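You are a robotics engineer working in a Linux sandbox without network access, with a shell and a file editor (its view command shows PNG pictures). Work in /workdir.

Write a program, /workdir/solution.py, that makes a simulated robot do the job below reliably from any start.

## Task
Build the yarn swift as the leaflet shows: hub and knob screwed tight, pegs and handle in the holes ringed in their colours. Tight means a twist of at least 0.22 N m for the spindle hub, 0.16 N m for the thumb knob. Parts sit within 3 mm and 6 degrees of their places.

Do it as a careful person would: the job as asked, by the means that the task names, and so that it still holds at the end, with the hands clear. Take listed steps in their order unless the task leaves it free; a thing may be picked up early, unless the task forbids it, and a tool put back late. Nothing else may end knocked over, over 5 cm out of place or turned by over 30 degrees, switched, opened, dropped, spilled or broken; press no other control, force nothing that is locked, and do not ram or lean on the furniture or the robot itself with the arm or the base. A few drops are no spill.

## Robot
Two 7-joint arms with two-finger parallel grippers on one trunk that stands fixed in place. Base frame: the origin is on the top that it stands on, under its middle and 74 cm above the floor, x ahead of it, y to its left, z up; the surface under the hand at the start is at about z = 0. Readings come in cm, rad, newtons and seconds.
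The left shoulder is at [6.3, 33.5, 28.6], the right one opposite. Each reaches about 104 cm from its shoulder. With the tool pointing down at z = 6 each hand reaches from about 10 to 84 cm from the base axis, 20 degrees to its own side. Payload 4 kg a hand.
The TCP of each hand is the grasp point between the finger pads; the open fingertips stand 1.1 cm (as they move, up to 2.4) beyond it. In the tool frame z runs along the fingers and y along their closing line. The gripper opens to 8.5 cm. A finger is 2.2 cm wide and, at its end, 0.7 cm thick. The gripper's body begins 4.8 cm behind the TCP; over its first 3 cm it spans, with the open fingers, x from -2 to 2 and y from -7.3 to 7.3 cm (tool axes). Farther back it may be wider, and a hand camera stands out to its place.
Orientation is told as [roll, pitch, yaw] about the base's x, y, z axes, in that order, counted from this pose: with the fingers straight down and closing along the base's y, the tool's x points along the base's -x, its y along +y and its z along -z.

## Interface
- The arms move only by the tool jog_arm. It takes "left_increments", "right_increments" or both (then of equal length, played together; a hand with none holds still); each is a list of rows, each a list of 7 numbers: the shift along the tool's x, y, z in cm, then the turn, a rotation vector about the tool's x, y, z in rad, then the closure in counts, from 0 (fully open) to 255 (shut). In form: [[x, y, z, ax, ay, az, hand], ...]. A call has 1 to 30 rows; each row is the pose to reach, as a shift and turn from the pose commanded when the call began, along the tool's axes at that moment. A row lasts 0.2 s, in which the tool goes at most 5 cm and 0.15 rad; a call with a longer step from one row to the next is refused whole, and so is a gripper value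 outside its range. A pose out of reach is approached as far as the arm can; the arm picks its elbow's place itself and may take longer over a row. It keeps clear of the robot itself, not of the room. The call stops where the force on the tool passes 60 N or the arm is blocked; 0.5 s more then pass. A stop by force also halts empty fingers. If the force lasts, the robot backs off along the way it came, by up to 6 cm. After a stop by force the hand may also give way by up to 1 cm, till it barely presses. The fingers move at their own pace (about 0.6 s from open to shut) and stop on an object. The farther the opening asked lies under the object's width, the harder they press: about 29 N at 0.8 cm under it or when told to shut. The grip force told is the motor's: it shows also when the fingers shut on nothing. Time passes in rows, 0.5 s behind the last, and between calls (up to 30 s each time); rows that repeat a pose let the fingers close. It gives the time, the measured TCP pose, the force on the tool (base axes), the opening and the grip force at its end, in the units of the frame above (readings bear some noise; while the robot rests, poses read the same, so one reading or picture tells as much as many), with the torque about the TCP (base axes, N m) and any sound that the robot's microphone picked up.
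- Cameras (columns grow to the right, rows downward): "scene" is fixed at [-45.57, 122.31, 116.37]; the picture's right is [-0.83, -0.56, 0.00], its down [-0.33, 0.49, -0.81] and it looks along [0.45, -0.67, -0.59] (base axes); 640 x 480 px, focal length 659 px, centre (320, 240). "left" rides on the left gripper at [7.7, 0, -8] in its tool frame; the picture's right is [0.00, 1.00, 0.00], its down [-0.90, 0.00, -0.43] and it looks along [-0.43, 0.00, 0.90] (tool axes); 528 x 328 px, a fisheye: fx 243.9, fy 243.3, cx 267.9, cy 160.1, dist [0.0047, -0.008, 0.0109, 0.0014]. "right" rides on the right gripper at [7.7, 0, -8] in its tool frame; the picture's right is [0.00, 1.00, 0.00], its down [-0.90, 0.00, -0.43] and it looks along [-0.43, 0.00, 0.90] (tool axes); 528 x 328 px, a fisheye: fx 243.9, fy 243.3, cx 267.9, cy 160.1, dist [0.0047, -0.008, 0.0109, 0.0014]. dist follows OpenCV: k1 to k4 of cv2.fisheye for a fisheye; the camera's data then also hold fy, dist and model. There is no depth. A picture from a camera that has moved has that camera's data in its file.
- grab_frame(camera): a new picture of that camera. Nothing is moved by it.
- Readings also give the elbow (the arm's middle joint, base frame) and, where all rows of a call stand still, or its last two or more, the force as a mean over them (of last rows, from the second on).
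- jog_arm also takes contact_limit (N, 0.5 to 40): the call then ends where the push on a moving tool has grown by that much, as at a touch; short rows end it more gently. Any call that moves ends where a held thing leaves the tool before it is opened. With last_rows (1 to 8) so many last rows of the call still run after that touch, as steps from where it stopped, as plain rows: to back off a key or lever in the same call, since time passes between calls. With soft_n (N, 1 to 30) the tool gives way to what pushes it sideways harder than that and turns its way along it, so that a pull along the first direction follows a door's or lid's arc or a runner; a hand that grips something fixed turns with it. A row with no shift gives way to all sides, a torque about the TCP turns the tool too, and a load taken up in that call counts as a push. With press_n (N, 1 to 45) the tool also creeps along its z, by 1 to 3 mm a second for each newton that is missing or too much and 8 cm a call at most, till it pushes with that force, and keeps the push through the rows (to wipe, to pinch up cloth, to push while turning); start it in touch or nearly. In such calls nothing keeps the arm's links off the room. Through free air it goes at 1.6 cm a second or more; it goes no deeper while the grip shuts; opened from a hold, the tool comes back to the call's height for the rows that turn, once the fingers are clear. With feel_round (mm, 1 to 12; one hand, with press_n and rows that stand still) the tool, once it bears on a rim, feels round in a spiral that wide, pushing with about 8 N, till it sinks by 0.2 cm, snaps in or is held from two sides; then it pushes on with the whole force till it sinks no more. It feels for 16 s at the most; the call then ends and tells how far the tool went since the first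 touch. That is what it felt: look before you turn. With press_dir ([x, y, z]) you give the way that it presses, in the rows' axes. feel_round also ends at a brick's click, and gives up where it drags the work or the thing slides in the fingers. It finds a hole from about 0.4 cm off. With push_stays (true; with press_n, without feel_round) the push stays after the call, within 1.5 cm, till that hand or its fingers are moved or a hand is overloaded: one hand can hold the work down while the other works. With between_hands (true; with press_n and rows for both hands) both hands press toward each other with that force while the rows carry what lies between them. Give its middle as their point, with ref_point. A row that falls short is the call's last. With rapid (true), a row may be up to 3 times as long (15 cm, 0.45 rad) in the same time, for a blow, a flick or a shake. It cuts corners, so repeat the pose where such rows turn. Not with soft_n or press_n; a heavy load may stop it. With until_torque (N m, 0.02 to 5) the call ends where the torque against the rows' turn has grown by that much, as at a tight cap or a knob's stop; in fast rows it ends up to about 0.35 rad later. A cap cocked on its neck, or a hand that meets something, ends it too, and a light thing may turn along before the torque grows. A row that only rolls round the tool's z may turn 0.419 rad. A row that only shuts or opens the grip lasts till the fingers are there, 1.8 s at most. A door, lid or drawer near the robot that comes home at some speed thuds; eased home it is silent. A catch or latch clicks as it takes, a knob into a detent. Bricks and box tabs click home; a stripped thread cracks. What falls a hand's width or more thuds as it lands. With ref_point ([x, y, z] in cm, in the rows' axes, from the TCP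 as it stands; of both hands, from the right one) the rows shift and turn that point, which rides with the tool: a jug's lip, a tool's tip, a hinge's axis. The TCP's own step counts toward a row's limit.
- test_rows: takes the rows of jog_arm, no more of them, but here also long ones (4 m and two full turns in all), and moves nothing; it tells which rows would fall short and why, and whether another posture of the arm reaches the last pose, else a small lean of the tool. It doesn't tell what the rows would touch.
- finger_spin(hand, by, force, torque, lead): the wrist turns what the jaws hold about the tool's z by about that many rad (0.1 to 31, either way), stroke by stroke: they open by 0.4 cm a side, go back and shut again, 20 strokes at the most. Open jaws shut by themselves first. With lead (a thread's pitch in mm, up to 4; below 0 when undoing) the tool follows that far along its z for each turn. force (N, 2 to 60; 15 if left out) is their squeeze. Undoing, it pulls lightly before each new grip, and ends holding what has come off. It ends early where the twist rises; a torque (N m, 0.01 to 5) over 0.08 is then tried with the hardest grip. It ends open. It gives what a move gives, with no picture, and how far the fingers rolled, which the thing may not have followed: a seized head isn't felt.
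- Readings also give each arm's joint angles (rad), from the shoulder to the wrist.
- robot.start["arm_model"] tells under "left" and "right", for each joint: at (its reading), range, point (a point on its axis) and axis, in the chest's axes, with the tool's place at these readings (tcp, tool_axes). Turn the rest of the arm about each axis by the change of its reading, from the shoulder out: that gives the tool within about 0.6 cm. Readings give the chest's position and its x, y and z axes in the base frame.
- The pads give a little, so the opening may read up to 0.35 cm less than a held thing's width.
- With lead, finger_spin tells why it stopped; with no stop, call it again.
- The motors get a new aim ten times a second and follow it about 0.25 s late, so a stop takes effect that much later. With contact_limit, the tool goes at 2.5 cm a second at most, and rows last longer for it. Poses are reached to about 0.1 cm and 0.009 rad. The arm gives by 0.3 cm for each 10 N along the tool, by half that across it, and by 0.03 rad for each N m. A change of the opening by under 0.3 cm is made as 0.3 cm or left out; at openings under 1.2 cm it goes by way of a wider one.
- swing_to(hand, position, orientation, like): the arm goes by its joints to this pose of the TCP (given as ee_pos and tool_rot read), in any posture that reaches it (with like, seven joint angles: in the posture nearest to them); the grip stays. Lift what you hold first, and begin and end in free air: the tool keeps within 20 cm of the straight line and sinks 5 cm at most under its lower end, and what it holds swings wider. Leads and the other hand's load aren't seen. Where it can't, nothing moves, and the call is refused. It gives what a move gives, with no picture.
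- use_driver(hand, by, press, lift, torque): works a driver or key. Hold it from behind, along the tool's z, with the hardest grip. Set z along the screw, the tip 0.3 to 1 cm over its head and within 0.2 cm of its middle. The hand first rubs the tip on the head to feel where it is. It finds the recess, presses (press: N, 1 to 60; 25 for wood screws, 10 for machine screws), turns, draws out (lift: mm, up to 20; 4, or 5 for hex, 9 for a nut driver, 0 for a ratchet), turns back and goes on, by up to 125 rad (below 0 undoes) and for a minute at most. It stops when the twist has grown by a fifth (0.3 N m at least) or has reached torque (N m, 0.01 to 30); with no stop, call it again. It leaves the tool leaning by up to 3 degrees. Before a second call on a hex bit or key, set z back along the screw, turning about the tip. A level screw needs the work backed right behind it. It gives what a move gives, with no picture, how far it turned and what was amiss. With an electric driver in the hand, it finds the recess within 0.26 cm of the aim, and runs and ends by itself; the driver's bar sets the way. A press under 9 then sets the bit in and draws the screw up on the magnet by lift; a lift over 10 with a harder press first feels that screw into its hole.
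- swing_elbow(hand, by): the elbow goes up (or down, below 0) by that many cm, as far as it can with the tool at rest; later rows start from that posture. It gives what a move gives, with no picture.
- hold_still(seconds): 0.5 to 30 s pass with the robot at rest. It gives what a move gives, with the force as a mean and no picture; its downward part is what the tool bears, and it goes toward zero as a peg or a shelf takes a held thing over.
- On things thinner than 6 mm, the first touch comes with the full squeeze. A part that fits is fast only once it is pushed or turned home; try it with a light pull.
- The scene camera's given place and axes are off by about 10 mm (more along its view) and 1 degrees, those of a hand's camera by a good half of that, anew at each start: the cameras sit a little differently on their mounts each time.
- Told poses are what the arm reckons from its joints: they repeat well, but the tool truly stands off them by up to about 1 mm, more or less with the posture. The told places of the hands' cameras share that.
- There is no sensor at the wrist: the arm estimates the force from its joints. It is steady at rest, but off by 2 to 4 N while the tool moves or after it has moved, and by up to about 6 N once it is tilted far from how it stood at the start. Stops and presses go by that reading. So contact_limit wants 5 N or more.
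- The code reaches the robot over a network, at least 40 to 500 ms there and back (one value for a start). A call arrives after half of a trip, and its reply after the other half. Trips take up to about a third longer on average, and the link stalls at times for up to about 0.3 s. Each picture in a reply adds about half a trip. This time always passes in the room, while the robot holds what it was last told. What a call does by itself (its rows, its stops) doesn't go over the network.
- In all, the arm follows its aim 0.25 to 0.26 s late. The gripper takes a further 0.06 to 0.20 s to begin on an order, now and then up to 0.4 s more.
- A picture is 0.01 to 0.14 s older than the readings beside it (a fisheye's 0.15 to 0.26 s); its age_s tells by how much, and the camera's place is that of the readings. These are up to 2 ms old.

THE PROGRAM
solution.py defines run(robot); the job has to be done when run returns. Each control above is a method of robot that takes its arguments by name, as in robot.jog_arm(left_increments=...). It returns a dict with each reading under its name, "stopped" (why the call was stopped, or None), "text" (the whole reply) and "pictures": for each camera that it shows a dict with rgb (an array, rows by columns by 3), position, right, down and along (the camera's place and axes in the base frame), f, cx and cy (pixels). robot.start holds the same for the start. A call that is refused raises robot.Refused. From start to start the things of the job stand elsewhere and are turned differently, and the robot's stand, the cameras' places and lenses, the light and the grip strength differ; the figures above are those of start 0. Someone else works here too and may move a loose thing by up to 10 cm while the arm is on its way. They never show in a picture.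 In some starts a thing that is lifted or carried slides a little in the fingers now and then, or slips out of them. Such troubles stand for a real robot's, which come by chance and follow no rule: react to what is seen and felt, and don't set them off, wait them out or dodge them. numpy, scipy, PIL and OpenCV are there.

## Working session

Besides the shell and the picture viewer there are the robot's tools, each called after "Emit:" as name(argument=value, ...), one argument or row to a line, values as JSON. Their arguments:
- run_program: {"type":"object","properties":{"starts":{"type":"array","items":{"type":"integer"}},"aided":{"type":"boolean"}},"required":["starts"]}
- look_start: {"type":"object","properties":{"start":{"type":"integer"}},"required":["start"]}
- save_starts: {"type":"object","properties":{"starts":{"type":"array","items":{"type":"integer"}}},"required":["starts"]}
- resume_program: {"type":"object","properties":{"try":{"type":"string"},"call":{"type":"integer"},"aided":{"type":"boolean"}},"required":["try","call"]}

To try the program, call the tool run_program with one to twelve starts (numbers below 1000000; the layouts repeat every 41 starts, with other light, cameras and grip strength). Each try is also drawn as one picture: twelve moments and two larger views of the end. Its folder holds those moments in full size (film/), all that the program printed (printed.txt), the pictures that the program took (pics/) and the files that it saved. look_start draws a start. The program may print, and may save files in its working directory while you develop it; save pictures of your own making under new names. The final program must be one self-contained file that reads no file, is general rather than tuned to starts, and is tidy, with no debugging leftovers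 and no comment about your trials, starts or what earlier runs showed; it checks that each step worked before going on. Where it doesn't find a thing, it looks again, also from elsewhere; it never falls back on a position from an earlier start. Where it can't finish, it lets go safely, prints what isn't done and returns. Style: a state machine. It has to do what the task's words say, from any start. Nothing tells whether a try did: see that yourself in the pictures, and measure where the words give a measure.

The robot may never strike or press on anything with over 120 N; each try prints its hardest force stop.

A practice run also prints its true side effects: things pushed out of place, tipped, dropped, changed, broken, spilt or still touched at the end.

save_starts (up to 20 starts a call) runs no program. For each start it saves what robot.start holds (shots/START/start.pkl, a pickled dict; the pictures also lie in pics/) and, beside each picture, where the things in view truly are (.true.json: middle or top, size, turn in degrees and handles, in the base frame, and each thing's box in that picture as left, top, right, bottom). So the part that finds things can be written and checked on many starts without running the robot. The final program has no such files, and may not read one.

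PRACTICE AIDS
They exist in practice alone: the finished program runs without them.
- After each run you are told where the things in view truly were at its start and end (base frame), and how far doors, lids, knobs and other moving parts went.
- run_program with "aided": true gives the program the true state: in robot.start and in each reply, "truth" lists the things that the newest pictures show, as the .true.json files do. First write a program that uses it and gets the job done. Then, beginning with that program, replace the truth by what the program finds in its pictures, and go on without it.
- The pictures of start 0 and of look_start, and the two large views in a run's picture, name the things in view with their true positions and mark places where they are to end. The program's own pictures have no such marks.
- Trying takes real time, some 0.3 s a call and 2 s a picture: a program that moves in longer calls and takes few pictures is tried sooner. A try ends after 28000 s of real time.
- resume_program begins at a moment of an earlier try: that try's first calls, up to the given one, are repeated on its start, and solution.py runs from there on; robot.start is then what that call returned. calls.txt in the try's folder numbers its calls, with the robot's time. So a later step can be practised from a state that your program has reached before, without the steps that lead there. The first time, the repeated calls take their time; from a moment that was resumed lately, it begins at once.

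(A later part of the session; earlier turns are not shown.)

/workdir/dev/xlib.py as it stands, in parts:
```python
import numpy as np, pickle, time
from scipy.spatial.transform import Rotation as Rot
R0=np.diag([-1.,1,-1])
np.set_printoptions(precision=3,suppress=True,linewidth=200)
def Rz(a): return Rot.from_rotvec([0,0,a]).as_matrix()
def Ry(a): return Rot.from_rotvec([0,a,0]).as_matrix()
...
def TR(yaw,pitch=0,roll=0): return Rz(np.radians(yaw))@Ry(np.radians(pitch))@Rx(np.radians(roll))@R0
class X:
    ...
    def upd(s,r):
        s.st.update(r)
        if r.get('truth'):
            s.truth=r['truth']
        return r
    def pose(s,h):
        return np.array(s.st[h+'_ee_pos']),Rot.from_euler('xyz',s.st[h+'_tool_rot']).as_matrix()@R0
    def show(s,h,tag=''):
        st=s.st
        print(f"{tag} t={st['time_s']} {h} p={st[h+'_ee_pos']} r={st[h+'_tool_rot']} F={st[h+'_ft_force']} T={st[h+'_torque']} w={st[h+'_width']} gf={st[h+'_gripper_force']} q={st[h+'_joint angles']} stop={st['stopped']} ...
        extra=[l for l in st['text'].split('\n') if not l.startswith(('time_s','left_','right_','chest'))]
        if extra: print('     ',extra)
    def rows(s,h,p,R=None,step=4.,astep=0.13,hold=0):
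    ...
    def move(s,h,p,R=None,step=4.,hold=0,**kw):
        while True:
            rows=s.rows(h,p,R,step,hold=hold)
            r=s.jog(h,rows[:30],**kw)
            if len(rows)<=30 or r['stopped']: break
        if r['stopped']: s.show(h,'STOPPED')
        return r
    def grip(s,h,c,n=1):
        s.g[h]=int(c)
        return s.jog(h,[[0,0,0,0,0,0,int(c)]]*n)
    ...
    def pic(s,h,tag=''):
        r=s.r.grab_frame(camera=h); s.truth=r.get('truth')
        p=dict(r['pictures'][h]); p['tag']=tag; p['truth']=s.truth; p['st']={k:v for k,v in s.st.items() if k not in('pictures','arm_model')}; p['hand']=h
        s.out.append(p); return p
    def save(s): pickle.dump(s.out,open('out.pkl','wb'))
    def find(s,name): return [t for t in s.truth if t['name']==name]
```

```bash
cd /workdir; d=$(ls -d runs/* | tail -1); cut -c1-900 $d/printed.txt; ls $d/pics | wc -l
```

```text
2.4504401683807373 dict_keys(['stopped', 'text', 'time_s', 'left_ee_pos', 'left_tool_rot', 'left_ft_force', 'left_torque', 'left_width', 'left_gripper_force', 'left_joint angles', 'left_elbow', 'right_ee_pos', 'right_tool_rot', 'right_ft_force', 'right_torque', 'right_width', 'right_gripper_force', 'right_joint angles', 'right_elbow', "left joints allow a turn about the tool's z of", 'chest position', 'chest axes', 'truth', 'pictures']) {}
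time_s: 2.8
left_ee_pos: [39.96, 15.05, 32.01]
left_tool_rot: [0.002, -0.007, -1.045]
left_ft_force: [0.3, 2.0, -0.6]
left_torque: [-0.12, -0.1, 0.05]
left_width: 8.53
left_gripper_force: 0.0
left_joint angles: [-0.429, 0.606, -1.543, 1.587, 0.609, 1.536, 3.06]
left_elbow: [26.8, 43.81, 63.49]
right_ee_pos: [41.19, -44.62, 33.0]
right_tool_rot: [0.0, 0.0, 0.0]
right_ft_force: [0.0, 0.0, 0.0]
right_torque: [0.01, -0.02, 0.0]
right_width: 8.53
right_gripper_force: 0.0
right_joint angles: [0.438, 0.187, 0.927, 1.644, -0.152, 1.386, -2.634]
right_elbow: [13.88, -30.21, 69.79]
left joints allow a turn about the tool's z of: [0.349, -6.283]
chest position: [0.01, -0.0, 28.57]
chest axes: [[1.0, 0.0, 0.0], [0.0, 1.0, 0.0], [0.0, 0.0, 1.0]]
{'stopped': None, 'text': 'left hand would fall short: row 2, 3, 4 (row 2: joint 6, 7 at its end (1 is at the shoulder); short by 0.2 cm and 2.286 rad; another posture of the arm reaches the last pose)', 'left hand would fall short': 'row 2, 3, 4 (row 2: joint 6, 7 at its end (1 is at the shoulder); short by 0.2 cm and 2.286 rad; another posture of the arm reaches the last pose)', 'truth': [{'name': 'studded foot bar', 'centre': [25.3, -2.8, 2.1], 'size': [26.0, 3.6, 4.1], 'yaw': -14.0, 'tilt': 0, 'foot_top_z': [0.0, 4.1]}, {'name': 'cross foot bar', 'centre': [31.9, 12.0, 1.4], 'size': [26.0, 3.6, 2.7], 'yaw': -162.0, 'tilt': 0, 'foot_top_z': [0.0, 2.7]}, {'name': 'bearing ring', 'centre': [50.9, 36.4, 0.4], 'size': [3.2, 3.0, 0.8], 'yaw': 87.0, 'tilt': 0, 'foot_top_z': [0.0, 0.8]}, {'name': 'bearing ring', 'centre': [17.7, 36.9, 0.4], 'size': [3.2, 3.0, 0.8], 'yaw': 12.0, 'tilt': 0, 'f
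{'stopped': None, 'text': 'every row is in reach', 'every row is in reach': '', 'truth': [{'name': 'studded foot bar', 'centre': [25.3, -2.8, 2.1], 'size': [26.0, 3.6, 4.1], 'yaw': -14.0, 'tilt': 0, 'foot_top_z': [0.0, 4.1]}, {'name': 'cross foot bar', 'centre': [31.9, 12.0, 1.4], 'size': [26.0, 3.6, 2.7], 'yaw': -162.0, 'tilt': 0, 'foot_top_z': [0.0, 2.7]}, {'name': 'bearing ring', 'centre': [50.9, 36.4, 0.4], 'size': [3.2, 3.0, 0.8], 'yaw': 87.0, 'tilt': 0, 'foot_top_z': [0.0, 0.8]}, {'name': 'bearing ring', 'centre': [17.7, 36.9, 0.4], 'size': [3.2, 3.0, 0.8], 'yaw': 12.0, 'tilt': 0, 'foot_top_z': [0.0, 0.8]}, {'name': 'lower arm', 'centre': [35.7, 29.6, 1.1], 'size': [40.0, 3.0, 2.2], 'yaw': 179.0, 'tilt': 0, 'foot_top_z': [0.0, 2.2]}, {'name': 'upper arm', 'centre': [28.6, -20.1, 1.1], 'size': [40.0, 3.0, 2.2], 'yaw': -16.0, 'tilt': 0, 'foot_top_z': [0.0, 2.2]}, {'name': 'skein peg'
 t=5.6 left p=[36.05, 7.96, 32.0] r=[-0.003, 0.0, -1.572] F=[-0.5, 1.2, -1.0] T=[-0.16, -0.1, -0.1] w=8.53 gf=0.1 q=[-0.108, 0.932, -1.899, 1.56, 0.904, 1.838, 3.06] stop=None
      ["left joints allow a turn about the tool's z of: [0.175, -6.283]"]
 t=9.5 right p=[35.98, -18.02, 21.94] r=[-0.005, -1.127, 1.576] F=[1.2, -2.6, 1.7] T=[-0.2, -0.09, -0.04] w=8.53 gf=0.1 q=[-0.087, 0.565, 0.436, 2.255, -1.091, 1.496, -0.225] stop=None
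      ["right joints allow a turn about the tool's z of: [2.967, -3.491]"]
[ 35.96 -28.52  18.48] [0.    1.    0.001]
 t=11.8 right p=[35.99, -9.94, 28.05] r=[0.002, -1.124, 1.571] F=[1.6, -3.5, 0.8] T=[-0.02, 0.08, -0.01] w=8.53 gf=0.0 q=[0.133, 0.347, 0.372, 2.264, -1.222, 1.401, -0.52] stop=None
      ["right joints allow a turn about the tool's z of: [2.618, -3.665]"]
 t=13.8 left p=[35.87, 7.91, 31.88] r=[-0.005, 0.004, -1.747] F=[-0.1, 1.1, -0.3] T=[-0.16, -0.01, 0.02] w=8.53 gf=0.0 q=[0.0, 1.105, -2.105, 1.567, 1.038, 2.047, 3.06] stop=None
      ['left hand out of reach, approached as far as the arm can: row 2 (row 2: joint 6, 7 at its end (1 is at the shoulder); short by 0.2 cm and 0.07 rad)', "left joints allow a turn about the tool's z of: [0.0, -6.283]"]
0 t=15.0 left p=[35.86, 7.92, 31.89] r=[-0.003, 0.005, -1.747] F=[-0.1, 1.6, -0.2] T=[-0.24, 0.0, 0.03] w=8.53 gf=0.0 q=[0.0, 1.105, -2.105, 1.567, 1.038, 2.049, 3.06] stop=None
      ["left joints allow a turn about the tool's z of: [0.0, -6.283]"]
40 t=17.4 left p=[35.86, 7.92, 31.87] r=[-0.003, 0.005, -1.747] F=[-0.1, 1.6, -0.2] T=[-0.22, 0.02, 0.03] w=7.23 gf=0.0 q=[0.0, 1.105, -2.103, 1.567, 1.038, 2.049, 3.06] stop=None
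      ["left joints allow a turn about the tool's z of: [0.0, -6.283]"]
80 t=20.1 left p=[35.86, 7.92, 31.87] r=[-0.003, 0.005, -1.747] F=[-0.1, 1.7, -0.2] T=[-0.23, 0.01, 0.03] w=5.85 gf=0.1 q=[0.0, 1.105, -2.103, 1.567, 1.038, 2.049, 3.06] stop=None
      ["left joints allow a turn about the tool's z of: [0.0, -6.283]"]
120 t=23.0 left p=[35.87, 7.93, 31.9] r=[-0.003, 0.005, -1.747] F=[-0.3, 1.4, -1.4] T=[-0.19, -0.06, -0.01] w=4.52 gf=0.0 q=[0.0, 1.105, -2.105, 1.567, 1.038, 2.049, 3.06] stop=None
      ["left joints allow a turn about the tool's z of: [0.0, -6.283]"]
160 t=25.5 left p=[35.87, 7.93, 31.9] r=[-0.003, 0.005, -1.747] F=[-0.3, 1.3, -1.4] T=[-0.18, -0.06, -0.02] w=3.12 gf=0.2 q=[0.0, 1.105, -2.103, 1.567, 1.038, 2.049, 3.06] stop=None
      ["left joints allow a turn about the tool's z of: [0.0, -6.283]"]
200 t=28.1 left p=[35.87, 7.93, 31.89] r=[-0.003, 0.005, -1.747] F=[-0.2, 1.4, -1.4] T=[-0.19, -0.05, -0.03] w=1.85 gf=0.0 q=[0.0, 1.105, -2.103, 1.567, 1.038, 2.049, 3.06] stop=None
      ["left joints allow a turn about the tool's z of: [0.0, -6.283]"]
230 t=30.6 left p=[35.87, 7.93, 31.89] r=[-0.003, 0.005, -1.747] F=[-0.2, 1.4, -1.4] T=[-0.2, -0.06, -0.02] w=0.88 gf=0.0 q=[0.0, 1.105, -2.103, 1.567, 1.038, 2.049, 3.06] stop=None
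      ["left joints allow a turn about the tool's z of: [0.0, -6.283]"]
255 t=33.2 left p=[35.87, 7.93, 31.89] r=[-0.003, 0.005, -1.747] F=[-0.3, 1.4, -1.4] T=[-0.2, -0.06, -0.02] w=0.0 gf=23.6 q=[0.0, 1.105, -2.103, 1.567, 1.038, 2.049, 3.06] stop=None
      ["left joints allow a turn about the tool's z of: [0.0, -6.283]"]
[-3.748 -0.82  -2.117] [0.002, -0.002, -1.756] [0.1, 0.7, -0.5]
    [-3.718 -0.85  -2.127] [0.002, -0.002, -1.756] [-0.3, 0.4, -0.6]
[-0.422 -0.049 -0.107] [0.002, -0.002, -1.756] [0.2, 0.2, 0.4]
    [-0.422 -0.049 -0.107] [0.002, -0.002, -1.756] [0.2, 0.2, 0.4]
[0.424 0.013 4.022] [0.002, -0.002, -1.765] [-0.2, 0.7, -0.2]
    [0.424 0.013 4.022] [0.002, -0.002, -1.765] [-0.3, 0.8, -0.2]
[-0.589 -0.154 -0.26 ] [0.002, -0.002, -1.773] [-0.7, 1.5, -0.8]
    [-0.589 -0.144 -0.27 ] [0.002, -0.002, -1.773] [-0.7, 1.5, -0.9]
[-0.651 -1.03   1.632] [0.002, -0.002, -1.773] [-1.1, 0.5, -0.6]
    [-0.631 -1.03   1.622] [0.002, -0.002, -1.773] [-1.2, 0.5, -0.6]
[-0.704 -0.087 -0.613] [0.002, -0.001, -1.782] [0.4, 1.8, 1.1]
    [-0.694 -0.087 -0.613] [0.002, -0.001, -1.782] [0.5, 1.8, 1.1]
[-0.046 -1.518 -0.876] [0.007, -0.009, -1.782] [-0.9, 1.5, -0.6]
    [-0.046 -1.528 -0.866] [0.007, -0.009, -1.782] [-0.9, 1.6, -0.5]
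[-0.959 -0.083 -0.423] [0.007, -0.009, -1.791] [-0.9, 1.1, 0.7]
    [-0.949 -0.073 -0.423] [0.007, -0.009, -1.791] [-0.9, 1.0, 0.7]
 t=63.3 right p=[36.01, -35.04, 35.09] r=[-0.002, -0.009, 1.564] F=[0.1, 0.0, 0.4] T=[-0.13, -0.07, -0.13] w=8.53 gf=0.0 q=[0.274, -0.037, 0.34, 1.754, 0.005, 1.421, -1.511] stop=None
      ["right joints allow a turn about the tool's z of: [1.396, -4.538]"]
 t=65.9 right p=[30.03, -50.0, 25.08] r=[0.002, 0.01, 1.578] F=[0.9, 0.2, -1.1] T=[-0.06, 0.16, -0.05] w=8.53 gf=0.1 q=[-0.007, 0.023, 0.625, 2.035, -0.005, 1.084, -0.932] stop=None
      ["right joints allow a turn about the tool's z of: [2.094, -3.84]"]
 t=68.1 right p=[30.02, -47.01, 9.99] r=[0.0, -0.609, 1.918] F=[1.1, -2.9, 2.1] T=[-0.07, 0.11, -0.05] w=8.53 gf=0.0 q=[-0.55, 0.679, 0.363, 1.916, -0.431, 1.225, -0.035] stop=None
      ["right joints allow a turn about the tool's z of: [3.84, -4.887]"]
 t=70.9 right p=[32.91, -42.06, 8.03] r=[0.0, -0.62, 1.573] F=[0.5, -1.9, 0.5] T=[0.01, 0.09, 0.11] w=8.53 gf=0.1 q=[-0.539, 0.668, 0.349, 2.087, -0.691, 1.07, -0.154] stop=None
      ["right joints allow a turn about the tool's z of: [3.491, -5.411]"]
85.61243629455566
46
```

```bash
cd /workdir; cat > dev/mont.py <<'E'
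import pickle,sys,glob,numpy as np,cv2
from PIL import Image
def last(k=1): return sorted(glob.glob('/workdir/runs/*'))[-k]
def load(d=None): return pickle.load(open((d or last())+'/out.pkl','rb'))
def mont(ims,cols=3,scale=1.,name='/workdir/dev/a.png',labels=None):
    a=[np.ascontiguousarray(cv2.resize(np.ascontiguousarray(i),None,fx=scale,fy=scale,interpolation=cv2.INTER_CUBIC)) for i in ims]
    H=max(i.shape[0] for i in a);W=max(i.shape[1] for i in a)
    a=[np.pad(i,((0,H-i.shape[0]),(0,W-i.shape[1]),(0,0))) for i in a]
    if labels:
        for i,l in zip(a,labels): cv2.putText(i,str(l),(4,14),0,0.5,(255,0,255),1)
    while len(a)%cols: a.append(a[0]*0)
    Image.fromarray(np.vstack([np.hstack(a[i:i+cols]) for i in range(0,len(a),cols)])).save(name)
if __name__=='__main__':
    o=load(); idx=[int(k) for k in sys.argv[3:]] or range(len(o))
    mont([o[k]['rgb'] for k in idx],int(sys.argv[1]),float(sys.argv[2]),labels=[f"{k} {o[k].get('tag','')}" for k in idx])
E
python3 dev/mont.py 2 1.4 0 1 2 10 11 17 18 19
```

```text
(no output)
```

View /workdir/dev/a.png

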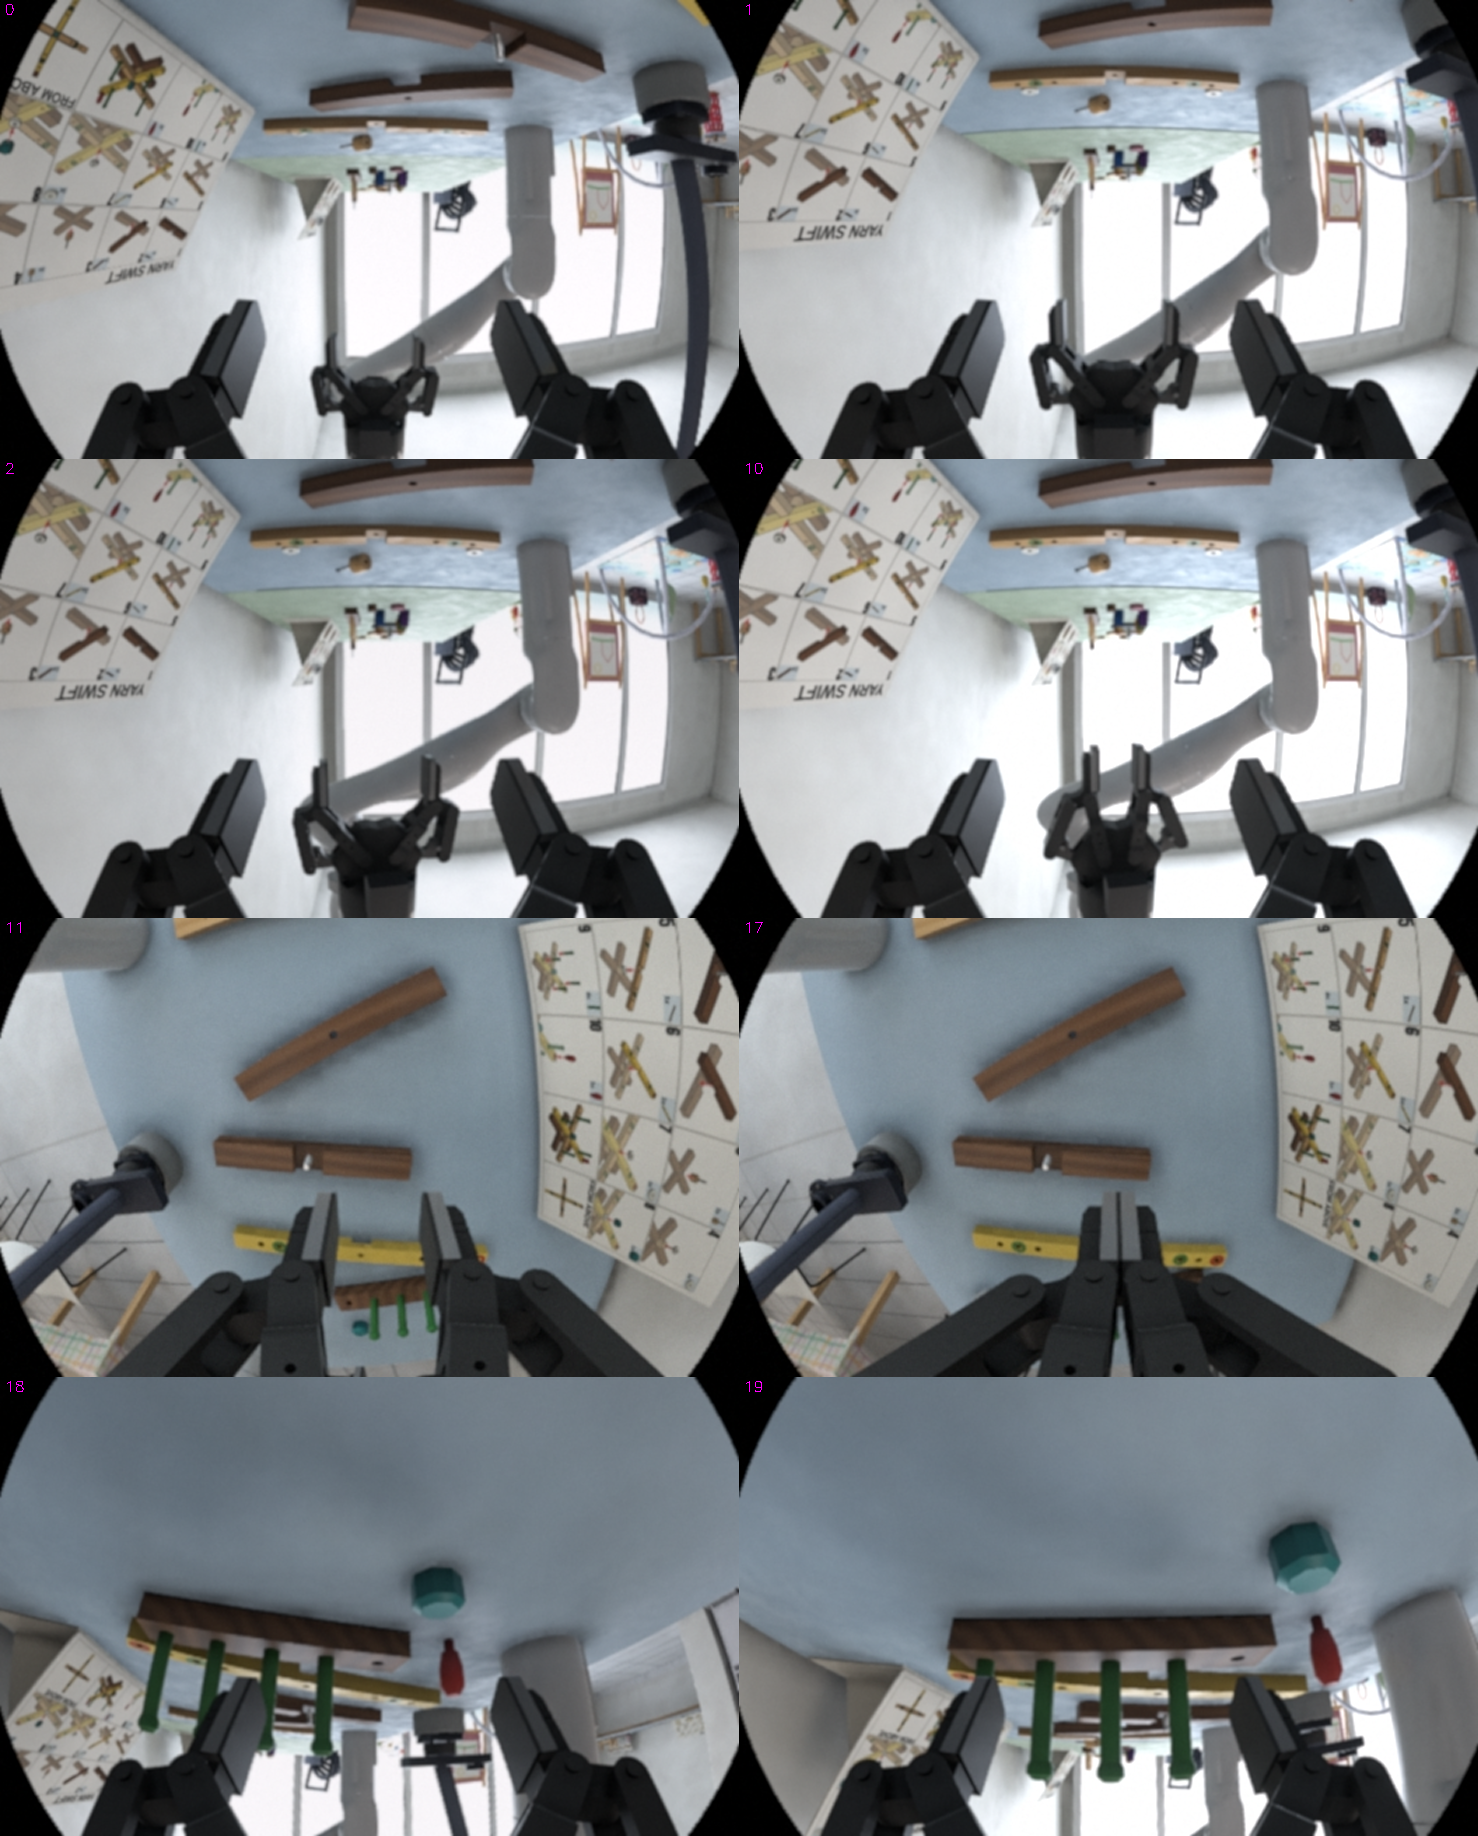

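```bash
cd /workdir; cat >> dev/xlib.py <<'E'
def cnt(w): return int(np.clip(round(255-w*255/8.6),0,255))
def dirv(d): return np.array([np.cos(np.radians(d)),np.sin(np.radians(d)),0])
UP=np.array([0,0,1.])
def tr(x,h,names):
    x.pic(h)
    for t in x.truth:
        if any(n in t['name'] for n in names): print('   T',t['name'],t['centre'],t['yaw'],t['tilt'],t['foot_top_z'],{k:v for k,v in t.items() if k not in('name','centre','yaw','tilt','foot_top_z','size')})
E
sed -i "s/if not l.startswith(('time_s','left_','right_','chest'))/if not l.startswith(('time_s','left_','right_','chest','left joints','right joints'))/" dev/xlib.py
cat > dev/e2.py <<'E'
def run(robot):
    x=X(robot); h='left'
    x.move(h,[42,4,25],TR(90)); x.move(h,[40,2,15],TR(166)); x.show(h)
    x.move(h,[44,2,4],TR(166))
    for w in (8.5,6,4.5,3.2,1.8,0.3):
        x.move(h,[44,2,3.2]); x.grip(h,cnt(w)); x.upd(robot.hold_still(seconds=.5)); x.show(h,'free')
        x.move(h,[44,2,0.5],step=0.15,contact_limit=5); x.upd(robot.hold_still(seconds=.5)); x.show(h,'touch')
    x.move(h,[44,2,12]); x.grip(h,cnt(6))
    c=np.array([25.3,-2.8,0]); u=dirv(-14)
    # tool x at yaw 166 points to dirv(-14): the camera's side
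    g=c-3.5*u
    x.move(h,g+UP*12,TR(166)); x.move(h,g+UP*2.8,hold=1); x.show(h); x.pic(h,'pre')
    x.grip(h,255); x.show(h,'grip'); x.pic(h,'grip')
    x.move(h,g+UP*6); x.show(h,'lift'); tr(x,h,['studded'])
    C=np.array([33,-1,0.]); g=C-3.5*u
    x.move(h,g+UP*3.5); x.move(h,g+UP*2.4,step=.2,contact_limit=5); x.grip(h,cnt(6)); x.move(h,g+UP*12); tr(x,h,['studded','cross'])
    C=np.array(x.find('studded foot bar')[0]['centre'])*[1,1,0]; yaw=x.find('studded foot bar')[0]['yaw']
    c=np.array([31.9,12,0]); u=dirv(18); g=c-3.5*u
    x.move(h,g+UP*12,TR(198)); x.move(h,g+UP*2.8,hold=1); x.show(h)
    x.grip(h,255); x.show(h,'grip')
    x.move(h,g+UP*10); tr(x,h,['cross'])
    u=dirv(yaw+90); g=C-3.5*u
    x.move(h,g+UP*10,TR(yaw+270)); x.move(h,g+UP*6.5,hold=2); x.show(h); tr(x,h,['cross','studded'])
    x.move(h,g+UP*2.5,step=.2,contact_limit=5); x.show(h); tr(x,h,['cross','studded'])
    x.save()
E
cat dev/xlib.py dev/e2.py > solution.py; cat > dev/last.sh <<'E'
#!/bin/bash
d=$(ls -d /workdir/runs/* | tail -1); echo $d; cut -c1-${1:-260} $d/printed.txt; tail -1 $d/calls.txt
E
chmod +x dev/last.sh
```

```text
(no output)
```

Emit:
run_program(
  starts=[0],
  aided=true,
)

```text
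start 0: the program ran to its end; ended at 96 s after 57 calls; force stops 0; side effects: swift foot is still touched; picture: runs/005_start0/film.png
truly, at the start (base frame, cm): studded foot bar middle [25.3, -2.8, 2.1], turned -14.0 degrees; cross foot bar middle [31.9, 12.0, 1.4], turned -162.0 degrees; bearing ring middle [50.9, 36.4, 0.4], turned 87.0 degrees; bearing ring middle [17.7, 36.9, 0.4], turned 12.0 degrees; lower arm middle [35.7, 29.6, 1.1], turned 179.0 degrees; upper arm middle [28.6, -20.1, 1.1], turned -16.0 degrees; skein peg middle [28.7, -31.2, 5.8], turned 2.0 degrees; skein peg middle [33.2, -31.1, 5.8], turned 2.0 degrees; skein peg middle [37.7, -30.9, 5.8], turned 2.0 degrees; skein peg middle [42.2, -30.8, 5.8], turned 2.0 degrees; winding handle middle [17.9, -33.0, 2.7], turned 123.0 degrees; spindle hub middle [40.5, 43.2, 1.8], turned 40.0 degrees; thumb knob middle [24.0, -41.6, 1.2], turned 84.0 degrees; yarn swift leaflet middle [65.6, 1.3, 13.3], turned -87.0 degrees; peg block middle [33.2, -31.1, 1.2], turned -88.0 degrees
truly, at the end (base frame, cm): studded foot bar middle [33.0, -1.0, 2.1], turned -14.0 degrees; cross foot bar middle [33.1, -1.1, 1.4], turned -104.0 degrees; bearing ring middle [50.9, 36.4, 0.4], turned 87.0 degrees; bearing ring middle [17.7, 36.9, 0.4], turned 12.0 degrees; lower arm middle [35.7, 29.6, 1.1], turned 179.0 degrees; upper arm middle [28.6, -20.1, 1.1], turned -16.0 degrees; skein peg middle [28.7, -31.2, 5.8], turned 2.0 degrees; skein peg middle [33.2, -31.1, 5.8], turned 2.0 degrees; skein peg middle [37.7, -30.9, 5.8], turned 2.0 degrees; skein peg middle [42.2, -30.8, 5.8], turned 2.0 degrees; winding handle middle [17.9, -33.0, 2.7], turned 123.0 degrees; spindle hub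 middle [40.5, 43.2, 1.8], turned 40.0 degrees; thumb knob middle [24.0, -41.6, 1.2], turned 84.0 degrees; peg block middle [33.2, -31.1, 1.2], turned -88.0 degrees; yarn swift leaflet middle [65.6, 1.3, 13.3], turned -87.0 degrees
left p=[29.63, -0.22, 2.78] r=[0.0, 0.002, 2.903] F=[0.8, 0.7, 0.4] T=[-0.23, -0.08, -0.09] w=3.59 gf=29.0 q=[1.105, 0.674, 0.22, 1.997, -0.284, 0.499, -0.442] stop=stopped in row 6 (left hand): the force on the tool changed by as much as was asked; the commanded pose now lies on the row's line, as far along as the tool got
      ["stopped in row 6 (left hand): the force on the tool changed by as much as was asked; the commanded pose now lies on the row's line, as far along as the tool got"]
   T studded foot bar [33.0, -1.0, 2.1] -14.0 0 [0.0, 4.1] {}
   T cross foot bar [31.9, 12.0, 1.4] -162.0 0 [0.0, 2.7] {}
 t=81.2 left p=[28.61, 11.01, 2.74] r=[-0.004, -0.005, -2.831] F=[0.5, 1.3, -0.1] T=[-0.29, -0.05, 0.02] w=5.95 gf=0.0 q=[0.951, 0.581, 0.25, 2.29, -0.454, 0.319, -0.62] stop=None
grip t=83.3 left p=[28.62, 10.99, 2.76] r=[-0.002, -0.003, -2.831] F=[0.6, 0.5, 0.2] T=[-0.34, 0.0, 0.09] w=3.59 gf=28.8 q=[0.949, 0.579, 0.248, 2.292, -0.454, 0.318, -0.618] stop=None
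   T cross foot bar [31.8, 12.0, 8.6] -162.0 0 [7.2, 10.0] {}
 t=89.5 left p=[32.13, -4.33, 6.54] r=[0.0, -0.002, -1.821] F=[-0.4, 0.4, -0.5] T=[-0.16, -0.09, 0.11] w=3.59 gf=29.0 q=[1.377, 0.728, 0.646, 1.82, -0.599, 0.798, -1.74] stop=None
   T studded foot bar [33.0, -1.0, 2.1] -14.0 0 [0.0, 4.1] {}
   T cross foot bar [33.0, -1.0, 5.2] -105.0 0 [3.8, 6.5] {}
STOPPED t=95.5 left p=[32.18, -4.36, 2.76] r=[0.0, -0.003, -1.822] F=[-1.0, 1.0, 0.0] T=[-0.24, -0.08, 0.04] w=3.59 gf=29.1 q=[1.351, 0.801, 0.609, 1.838, -0.675, 0.719, -1.677] stop=stopped in row 21 (left hand): the force on the tool changed by as much as was asked; the commanded pose now lies on the row's line, as far along as the tool got
      ["stopped in row 21 (left hand): the force on the tool changed by as much as was asked; the commanded pose now lies on the row's line, as far along as the tool got"]
 t=95.5 left p=[32.18, -4.36, 2.76] r=[0.0, -0.003, -1.822] F=[-1.0, 1.0, 0.0] T=[-0.24, -0.08, 0.04] w=3.59 gf=29.1 q=[1.351, 0.801, 0.609, 1.838, -0.675, 0.719, -1.677] stop=stopped in row 21 (left hand): the force on the tool changed by as much as was asked; the commanded pose now lies on the row's line, as far along as the tool got
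      ["stopped in row 21 (left hand): the force on the tool changed by as much as was asked; the commanded pose now lies on the row's line, as far along as the tool got"]
   T studded foot bar [33.0, -1.0, 2.1] -14.0 0 [0.0, 4.1] {}
   T cross foot bar [33.1, -1.1, 1.4] -104.0 0 [0.0, 2.7] {}
```

```bash
cd /workdir; dev/last.sh | sed 's/ q=.*stop/ stop/'; python3 dev/mont.py 3 1
```

```text
/workdir/runs/005_start0
 t=6.5 left p=[40.09, 1.99, 14.97] r=[0.0, -0.005, 2.897] F=[0.3, -0.1, 0.5] T=[0.09, 0.02, 0.02] w=8.53 gf=0.1 stop=None
free t=11.6 left p=[43.96, 1.96, 3.28] r=[-0.002, -0.004, 2.894] F=[0.1, 0.0, 0.0] T=[0.08, 0.01, 0.14] w=8.53 gf=0.1 stop=None
STOPPED t=16.0 left p=[44.1, 1.91, 1.32] r=[0.0, 0.002, 2.894] F=[0.1, 2.6, 5.8] T=[-0.25, 0.18, 0.03] w=7.88 gf=1.8 stopped in row 18 (left hand): the force on the tool changed by as much as was asked; 
      ["stopped in row 18 (left hand): the force on the tool changed by as much as was asked; the commanded pose now lies on the row's line, as far along as the tool got"]
touch t=17.4 left p=[44.01, 1.96, 1.12] r=[0.0, 0.0, 2.892] F=[-2.5, 0.9, -0.4] T=[-0.07, -0.3, 0.1] w=8.45 gf=0.1 stop=None
free t=21.2 left p=[43.98, 2.0, 3.19] r=[0.0, 0.002, 2.892] F=[-0.5, -0.6, 0.5] T=[0.03, -0.17, -0.1] w=5.93 gf=0.0 stop=None
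STOPPED t=24.4 left p=[44.0, 1.99, 1.9] r=[0.0, 0.0, 2.892] F=[-0.2, 0.8, 0.2] T=[-0.01, -0.11, 0.13] w=5.93 gf=0.3 stopped in row 12 (left hand): the force on the tool changed by as much as was asked; 
      ["stopped in row 12 (left hand): the force on the tool changed by as much as was asked; the commanded pose now lies on the row's line, as far along as the tool got"]
touch t=25.8 left p=[44.01, 1.97, 1.9] r=[0.0, 0.002, 2.892] F=[-0.2, 0.5, -0.1] T=[-0.04, -0.13, 0.13] w=5.93 gf=0.2 stop=None
free t=29.9 left p=[44.02, 2.01, 3.18] r=[0.0, 0.002, 2.892] F=[-0.9, 0.0, 1.1] T=[0.04, -0.16, -0.19] w=4.39 gf=0.0 stop=None
STOPPED t=32.9 left p=[44.0, 2.07, 2.19] r=[0.0, 0.002, 2.892] F=[-1.5, 3.2, 1.2] T=[-0.42, -0.22, 0.1] w=4.39 gf=0.2 stopped in row 10 (left hand): the force on the tool changed by as much as was aske
      ["stopped in row 10 (left hand): the force on the tool changed by as much as was asked; the commanded pose now lies on the row's line, as far along as the tool got"]
touch t=34.2 left p=[44.0, 2.07, 2.19] r=[0.0, 0.002, 2.892] F=[-1.5, 3.2, 0.9] T=[-0.43, -0.21, 0.1] w=4.39 gf=0.1 stop=None
free t=38.1 left p=[44.02, 1.95, 3.17] r=[0.0, 0.002, 2.892] F=[-0.1, 1.3, -0.2] T=[-0.15, -0.02, -0.09] w=3.2 gf=0.1 stop=None
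STOPPED t=40.6 left p=[44.07, 1.95, 2.34] r=[0.0, 0.002, 2.892] F=[-0.8, 0.3, 2.0] T=[-0.06, -0.06, 0.19] w=3.25 gf=0.1 stopped in row 8 (left hand): the force on the tool changed by as much as was ask
      ["stopped in row 8 (left hand): the force on the tool changed by as much as was asked; the commanded pose now lies on the row's line, as far along as the tool got"]
touch t=42.0 left p=[44.06, 1.95, 2.34] r=[0.0, 0.002, 2.892] F=[-0.6, 0.3, 1.2] T=[-0.04, -0.07, 0.18] w=3.25 gf=0.0 stop=None
free t=45.9 left p=[43.97, 2.02, 3.16] r=[0.0, 0.002, 2.892] F=[-0.8, 0.7, -0.1] T=[-0.14, -0.1, -0.04] w=1.72 gf=0.0 stop=None
STOPPED t=48.5 left p=[44.01, 2.01, 2.41] r=[0.0, 0.002, 2.892] F=[-0.3, 1.2, 0.9] T=[-0.2, -0.04, 0.18] w=1.72 gf=0.0 stopped in row 8 (left hand): the force on the tool changed by as much as was asked
      ["stopped in row 8 (left hand): the force on the tool changed by as much as was asked; the commanded pose now lies on the row's line, as far along as the tool got"]
touch t=50.0 left p=[44.01, 2.0, 2.41] r=[0.0, 0.002, 2.892] F=[-0.4, 1.3, 0.6] T=[-0.2, -0.04, 0.19] w=1.72 gf=0.1 stop=None
free t=53.8 left p=[43.95, 2.05, 3.17] r=[0.0, 0.002, 2.892] F=[-0.2, 1.9, 0.1] T=[-0.36, -0.05, -0.02] w=0.23 gf=0.0 stop=None
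STOPPED t=56.4 left p=[43.99, 1.99, 2.41] r=[0.0, 0.0, 2.892] F=[0.5, 1.1, -0.1] T=[-0.14, 0.02, 0.21] w=0.23 gf=0.1 stopped in row 8 (left hand): the force on the tool changed by as much as was asked; 
      ["stopped in row 8 (left hand): the force on the tool changed by as much as was asked; the commanded pose now lies on the row's line, as far along as the tool got"]
touch t=57.8 left p=[43.99, 1.99, 2.41] r=[0.0, 0.002, 2.892] F=[0.5, 1.1, -0.5] T=[-0.12, 0.0, 0.21] w=0.23 gf=0.1 stop=None
 t=64.9 left p=[21.9, -1.97, 2.81] r=[0.0, 0.002, 2.902] F=[-0.8, 0.1, -0.7] T=[0.01, -0.06, 0.07] w=5.95 gf=0.0 stop=None
grip t=67.6 left p=[21.9, -1.97, 2.8] r=[0.0, 0.002, 2.901] F=[-1.1, 0.5, -0.4] T=[-0.09, -0.12, 0.03] w=3.59 gf=28.3 stop=None
lift t=69.3 left p=[21.9, -1.91, 5.98] r=[0.0, 0.0, 2.903] F=[-0.6, 0.4, -2.4] T=[-0.03, -0.06, -0.06] w=3.59 gf=28.9 stop=None
   T studded foot bar [25.3, -2.8, 5.2] -14.0 0 [3.1, 7.3] {}
STOPPED t=73.9 left p=[29.63, -0.22, 2.78] r=[0.0, 0.002, 2.903] F=[0.8, 0.7, 0.4] T=[-0.23, -0.08, -0.09] w=3.59 gf=29.0 stopped in row 6 (left hand): the force on the tool changed by as much as was as
      ["stopped in row 6 (left hand): the force on the tool changed by as much as was asked; the commanded pose now lies on the row's line, as far along as the tool got"]
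   T studded foot bar [33.0, -1.0, 2.1] -14.0 0 [0.0, 4.1] {}
   T cross foot bar [31.9, 12.0, 1.4] -162.0 0 [0.0, 2.7] {}
 t=81.2 left p=[28.61, 11.01, 2.74] r=[-0.004, -0.005, -2.831] F=[0.5, 1.3, -0.1] T=[-0.29, -0.05, 0.02] w=5.95 gf=0.0 stop=None
grip t=83.3 left p=[28.62, 10.99, 2.76] r=[-0.002, -0.003, -2.831] F=[0.6, 0.5, 0.2] T=[-0.34, 0.0, 0.09] w=3.59 gf=28.8 stop=None
   T cross foot bar [31.8, 12.0, 8.6] -162.0 0 [7.2, 10.0] {}
 t=89.5 left p=[32.13, -4.33, 6.54] r=[0.0, -0.002, -1.821] F=[-0.4, 0.4, -0.5] T=[-0.16, -0.09, 0.11] w=3.59 gf=29.0 stop=None
   T studded foot bar [33.0, -1.0, 2.1] -14.0 0 [0.0, 4.1] {}
   T cross foot bar [33.0, -1.0, 5.2] -105.0 0 [3.8, 6.5] {}
STOPPED t=95.5 left p=[32.18, -4.36, 2.76] r=[0.0, -0.003, -1.822] F=[-1.0, 1.0, 0.0] T=[-0.24, -0.08, 0.04] w=3.59 gf=29.1 stopped in row 21 (left hand): the force on the tool changed by as much as wa
      ["stopped in row 21 (left hand): the force on the tool changed by as much as was asked; the commanded pose now lies on the row's line, as far along as the tool got"]
 t=95.5 left p=[32.18, -4.36, 2.76] r=[0.0, -0.003, -1.822] F=[-1.0, 1.0, 0.0] T=[-0.24, -0.08, 0.04] w=3.59 gf=29.1 stopped in row 21 (left hand): the force on the tool changed by as much as was asked
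      ["stopped in row 21 (left hand): the force on the tool changed by as much as was asked; the commanded pose now lies on the row's line, as far along as the tool got"]
   T studded foot bar [33.0, -1.0, 2.1] -14.0 0 [0.0, 4.1] {}
   T cross foot bar [33.1, -1.1, 1.4] -104.0 0 [0.0, 2.7] {}
57 95.9 s grab_frame
```

```bash
cd /workdir; python3 - <<'E'
s=open('dev/xlib.py').read()
s=s.replace("import numpy as np, pickle, time","import numpy as np, pickle, time\n_log=open('log.txt','w')\ndef print(*a):\n    _log.write(' '.join(str(k) for k in a)+'\\n'); _log.flush()")
s=s.replace(""" q={st[h+'_joint angles']} stop={st['stopped']}")""",""" q7={st[h+'_joint angles'][6]}")""")
s=s.replace("if extra: print('     ',extra)","if extra: print('     ',[e.split('; the commanded')[0].replace('the force on the tool changed by as much as was asked','contact') for e in extra])")
s=s.replace("        if r['stopped']: s.show(h,'STOPPED')\n","        if r['stopped'] and not kw: s.show(h,'STOPPED')\n")
open('dev/xlib.py','w').write(s)
E
sed -i 's#\$d/printed.txt#$d/printed.txt $d/log.txt#' dev/last.sh
cat > dev/e3.py <<'E'
def run(robot):
    x=X(robot); h='left'; x.g[h]=255
    x.grip(h,cnt(6)); p,R=x.pose(h); x.move(h,p+UP*15)
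    x.move(h,[38,30,20],TR(150)); x.move(h,[40,42,18],TR(40)); x.show(h)
    a=dirv(40); b=np.array([40.5,43.2,0])-2.4*a
    R=TR(40,55); zt=R[:,2]
    g=b+UP*2.5+a*0.5
    x.move(h,g+UP*10,R); x.show(h); x.move(h,g-zt*4+UP*1); x.pic(h); x.move(h,g,hold=1); x.show(h)
    x.grip(h,255); x.show(h,'grip'); tr(x,h,['hub'])
    x.move(h,g+UP*10); x.move(h,b+UP*12,TR(40,-35)); x.show(h); tr(x,h,['hub'])
    x.move(h,b+UP*4); x.move(h,b+UP*1.5,step=.25,contact_limit=5); x.show(h);  tr(x,h,['hub'])
    x.grip(h,cnt(6.5)); p,R=x.pose(h); x.move(h,p-R[:,2]*6+UP*4); tr(x,h,['hub'])
    b=np.array(x.find('spindle hub')[0]['centre'])*[1,1,0]
    x.move(h,b+UP*13,TR(150)); x.pic(h); x.move(h,b+UP*3.7,hold=1); x.pic(h); x.grip(h,255); x.show(h,'grip'); 
    x.move(h,b+UP*14); tr(x,h,['hub'])
    C=np.array([33.05,-1.05,0])
    x.move(h,C+UP*14); x.move(h,C+UP*8.5,hold=2); tr(x,h,['hub'])
    x.move(h,C+UP*6,step=.2,contact_limit=5); x.show(h); tr(x,h,['hub'])
    x.save()
E
cat dev/xlib.py dev/e3.py > solution.py
```

```text
(no output)
```

Emit:
resume_program(
  try="005_start0",
  call=56,
  aided=true,
)

```text
start 0: the program ran to its end; ended at 151 s after 31 calls; force stops 0; side effects: swift hub is still touched; picture: runs/006_start0/film.png
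truly, at the start (base frame, cm): studded foot bar middle [25.3, -2.8, 2.1], turned -14.0 degrees; cross foot bar middle [31.9, 12.0, 1.4], turned -162.0 degrees; bearing ring middle [50.9, 36.4, 0.4], turned 87.0 degrees; bearing ring middle [17.7, 36.9, 0.4], turned 12.0 degrees; lower arm middle [35.7, 29.6, 1.1], turned 179.0 degrees; upper arm middle [28.6, -20.1, 1.1], turned -16.0 degrees; skein peg middle [28.7, -31.2, 5.8], turned 2.0 degrees; skein peg middle [33.2, -31.1, 5.8], turned 2.0 degrees; skein peg middle [37.7, -30.9, 5.8], turned 2.0 degrees; skein peg middle [42.2, -30.8, 5.8], turned 2.0 degrees; winding handle middle [17.9, -33.0, 2.7], turned 123.0 degrees; spindle hub middle [40.5, 43.2, 1.8], turned 40.0 degrees; thumb knob middle [24.0, -41.6, 1.2], turned 84.0 degrees; yarn swift leaflet middle [65.6, 1.3, 13.3], turned -87.0 degrees; peg block middle [33.2, -31.1, 1.2], turned -88.0 degrees
truly, at the end (base frame, cm): studded foot bar middle [33.0, -1.0, 2.1], turned -14.0 degrees; cross foot bar middle [33.0, -1.0, 1.4], turned -104.0 degrees; bearing ring middle [51.0, 36.2, 0.4], turned 87.0 degrees; bearing ring middle [17.7, 36.9, 0.4], turned 12.0 degrees; lower arm middle [35.7, 29.6, 1.1], turned 179.0 degrees; upper arm middle [28.6, -20.1, 1.1], turned -16.0 degrees; skein peg middle [28.7, -31.2, 5.8], turned 2.0 degrees; skein peg middle [33.2, -31.1, 5.8], turned 2.0 degrees; skein peg middle [37.7, -30.9, 5.8], turned 2.0 degrees; skein peg middle [42.2, -30.8, 5.8], turned 2.0 degrees; winding handle middle [17.9, -33.0, 2.7], turned 123.0 degrees; spindle hub middle [34.4, 1.0, 5.7], turned 154.0 degrees; thumb knob middle [24.0, -41.6, 1.2], turned 84.0 degrees; peg block middle [33.2, -31.1, 1.2], turned -88.0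 degrees; yarn swift leaflet middle [65.6, 1.3, 13.3], turned -87.0 degrees
```

```bash
cd /workdir; dev/last.sh; python3 dev/mont.py 3 1
```

```text
/workdir/runs/006_start0
 t=106.5 left p=[40.07, 42.01, 18.06] r=[0.0, -0.007, 0.698] F=[-0.4, 0.9, 0.0] T=[-0.17, -0.34, -0.17] w=5.95 gf=0.2 q7=2.824
 t=109.0 left p=[39.06, 41.91, 12.55] r=[-0.002, 0.958, 0.702] F=[-0.1, 1.1, 0.1] T=[-0.17, -0.02, 0.02] w=5.95 gf=0.0 q7=2.854
 t=112.4 left p=[39.08, 41.92, 2.5] r=[0.0, 0.962, 0.702] F=[-1.6, 2.1, -0.1] T=[-0.35, -0.16, 0.45] w=5.95 gf=0.0 q7=2.8
grip t=114.4 left p=[39.07, 41.93, 2.5] r=[0.0, 0.962, 0.702] F=[-1.6, 2.1, 0.3] T=[-0.35, -0.17, 0.45] w=3.56 gf=28.7 q7=2.8
   T spindle hub [40.5, 43.2, 1.8] -44.0 90 [0.0, 3.6] {}
 t=120.8 left p=[38.83, 41.67, 12.05] r=[0.0, -0.463, 0.695] F=[-0.5, -0.5, -0.6] T=[0.05, -0.2, -0.02] w=3.51 gf=29.0 q7=1.571
      ['left hand out of reach, approached as far as the arm can: row 13 (row 13: joint 4 at its end (1 is at the shoulder); short by 0.2 cm and 0.157 rad)']
   T spindle hub [41.6, 44.0, 12.6] -155.0 55 [8.7, 16.6] {}
 t=128.9 left p=[38.97, 41.71, 6.6] r=[0.004, -0.459, 0.696] F=[-0.2, -1.3, -1.8] T=[0.34, -0.13, 0.14] w=3.51 gf=28.6 q7=0.723
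      ['left hand out of reach, approached as far as the arm can: row 8 (row 8: joint 4 at its end (1 is at the shoulder); short by 0.4 cm and 0.0 rad)']
   T spindle hub [41.8, 44.1, 7.2] -155.0 56 [3.2, 11.1] {}
   T spindle hub [51.7, 42.5, 1.8] 138.0 90 [-0.6, 4.2] {}
grip t=141.5 left p=[51.88, 42.47, 4.33] r=[-0.014, 0.002, 2.618] F=[-0.7, 0.0, 1.4] T=[-0.18, -0.14, -0.04] w=3.25 gf=28.1 q7=-0.267
      ['stopped in row 1 (left hand): the held thing left the tool']
   T spindle hub [53.0, 44.5, 11.1] 154.0 97 [8.1, 14.0] {}
   T spindle hub [34.4, 1.0, 5.7] 154.0 96 [2.8, 8.6] {}
 t=150.6 left p=[33.06, -1.03, 8.42] r=[-0.012, 0.0, 2.618] F=[-0.8, 2.3, 1.3] T=[-0.29, -0.15, 0.13] w=3.07 gf=28.7 q7=-1.3
      ['stopped in row 2 (left hand): contact']
   T spindle hub [34.4, 1.0, 5.7] 154.0 96 [2.8, 8.5] {}
87 151.0 s grab_frame
```

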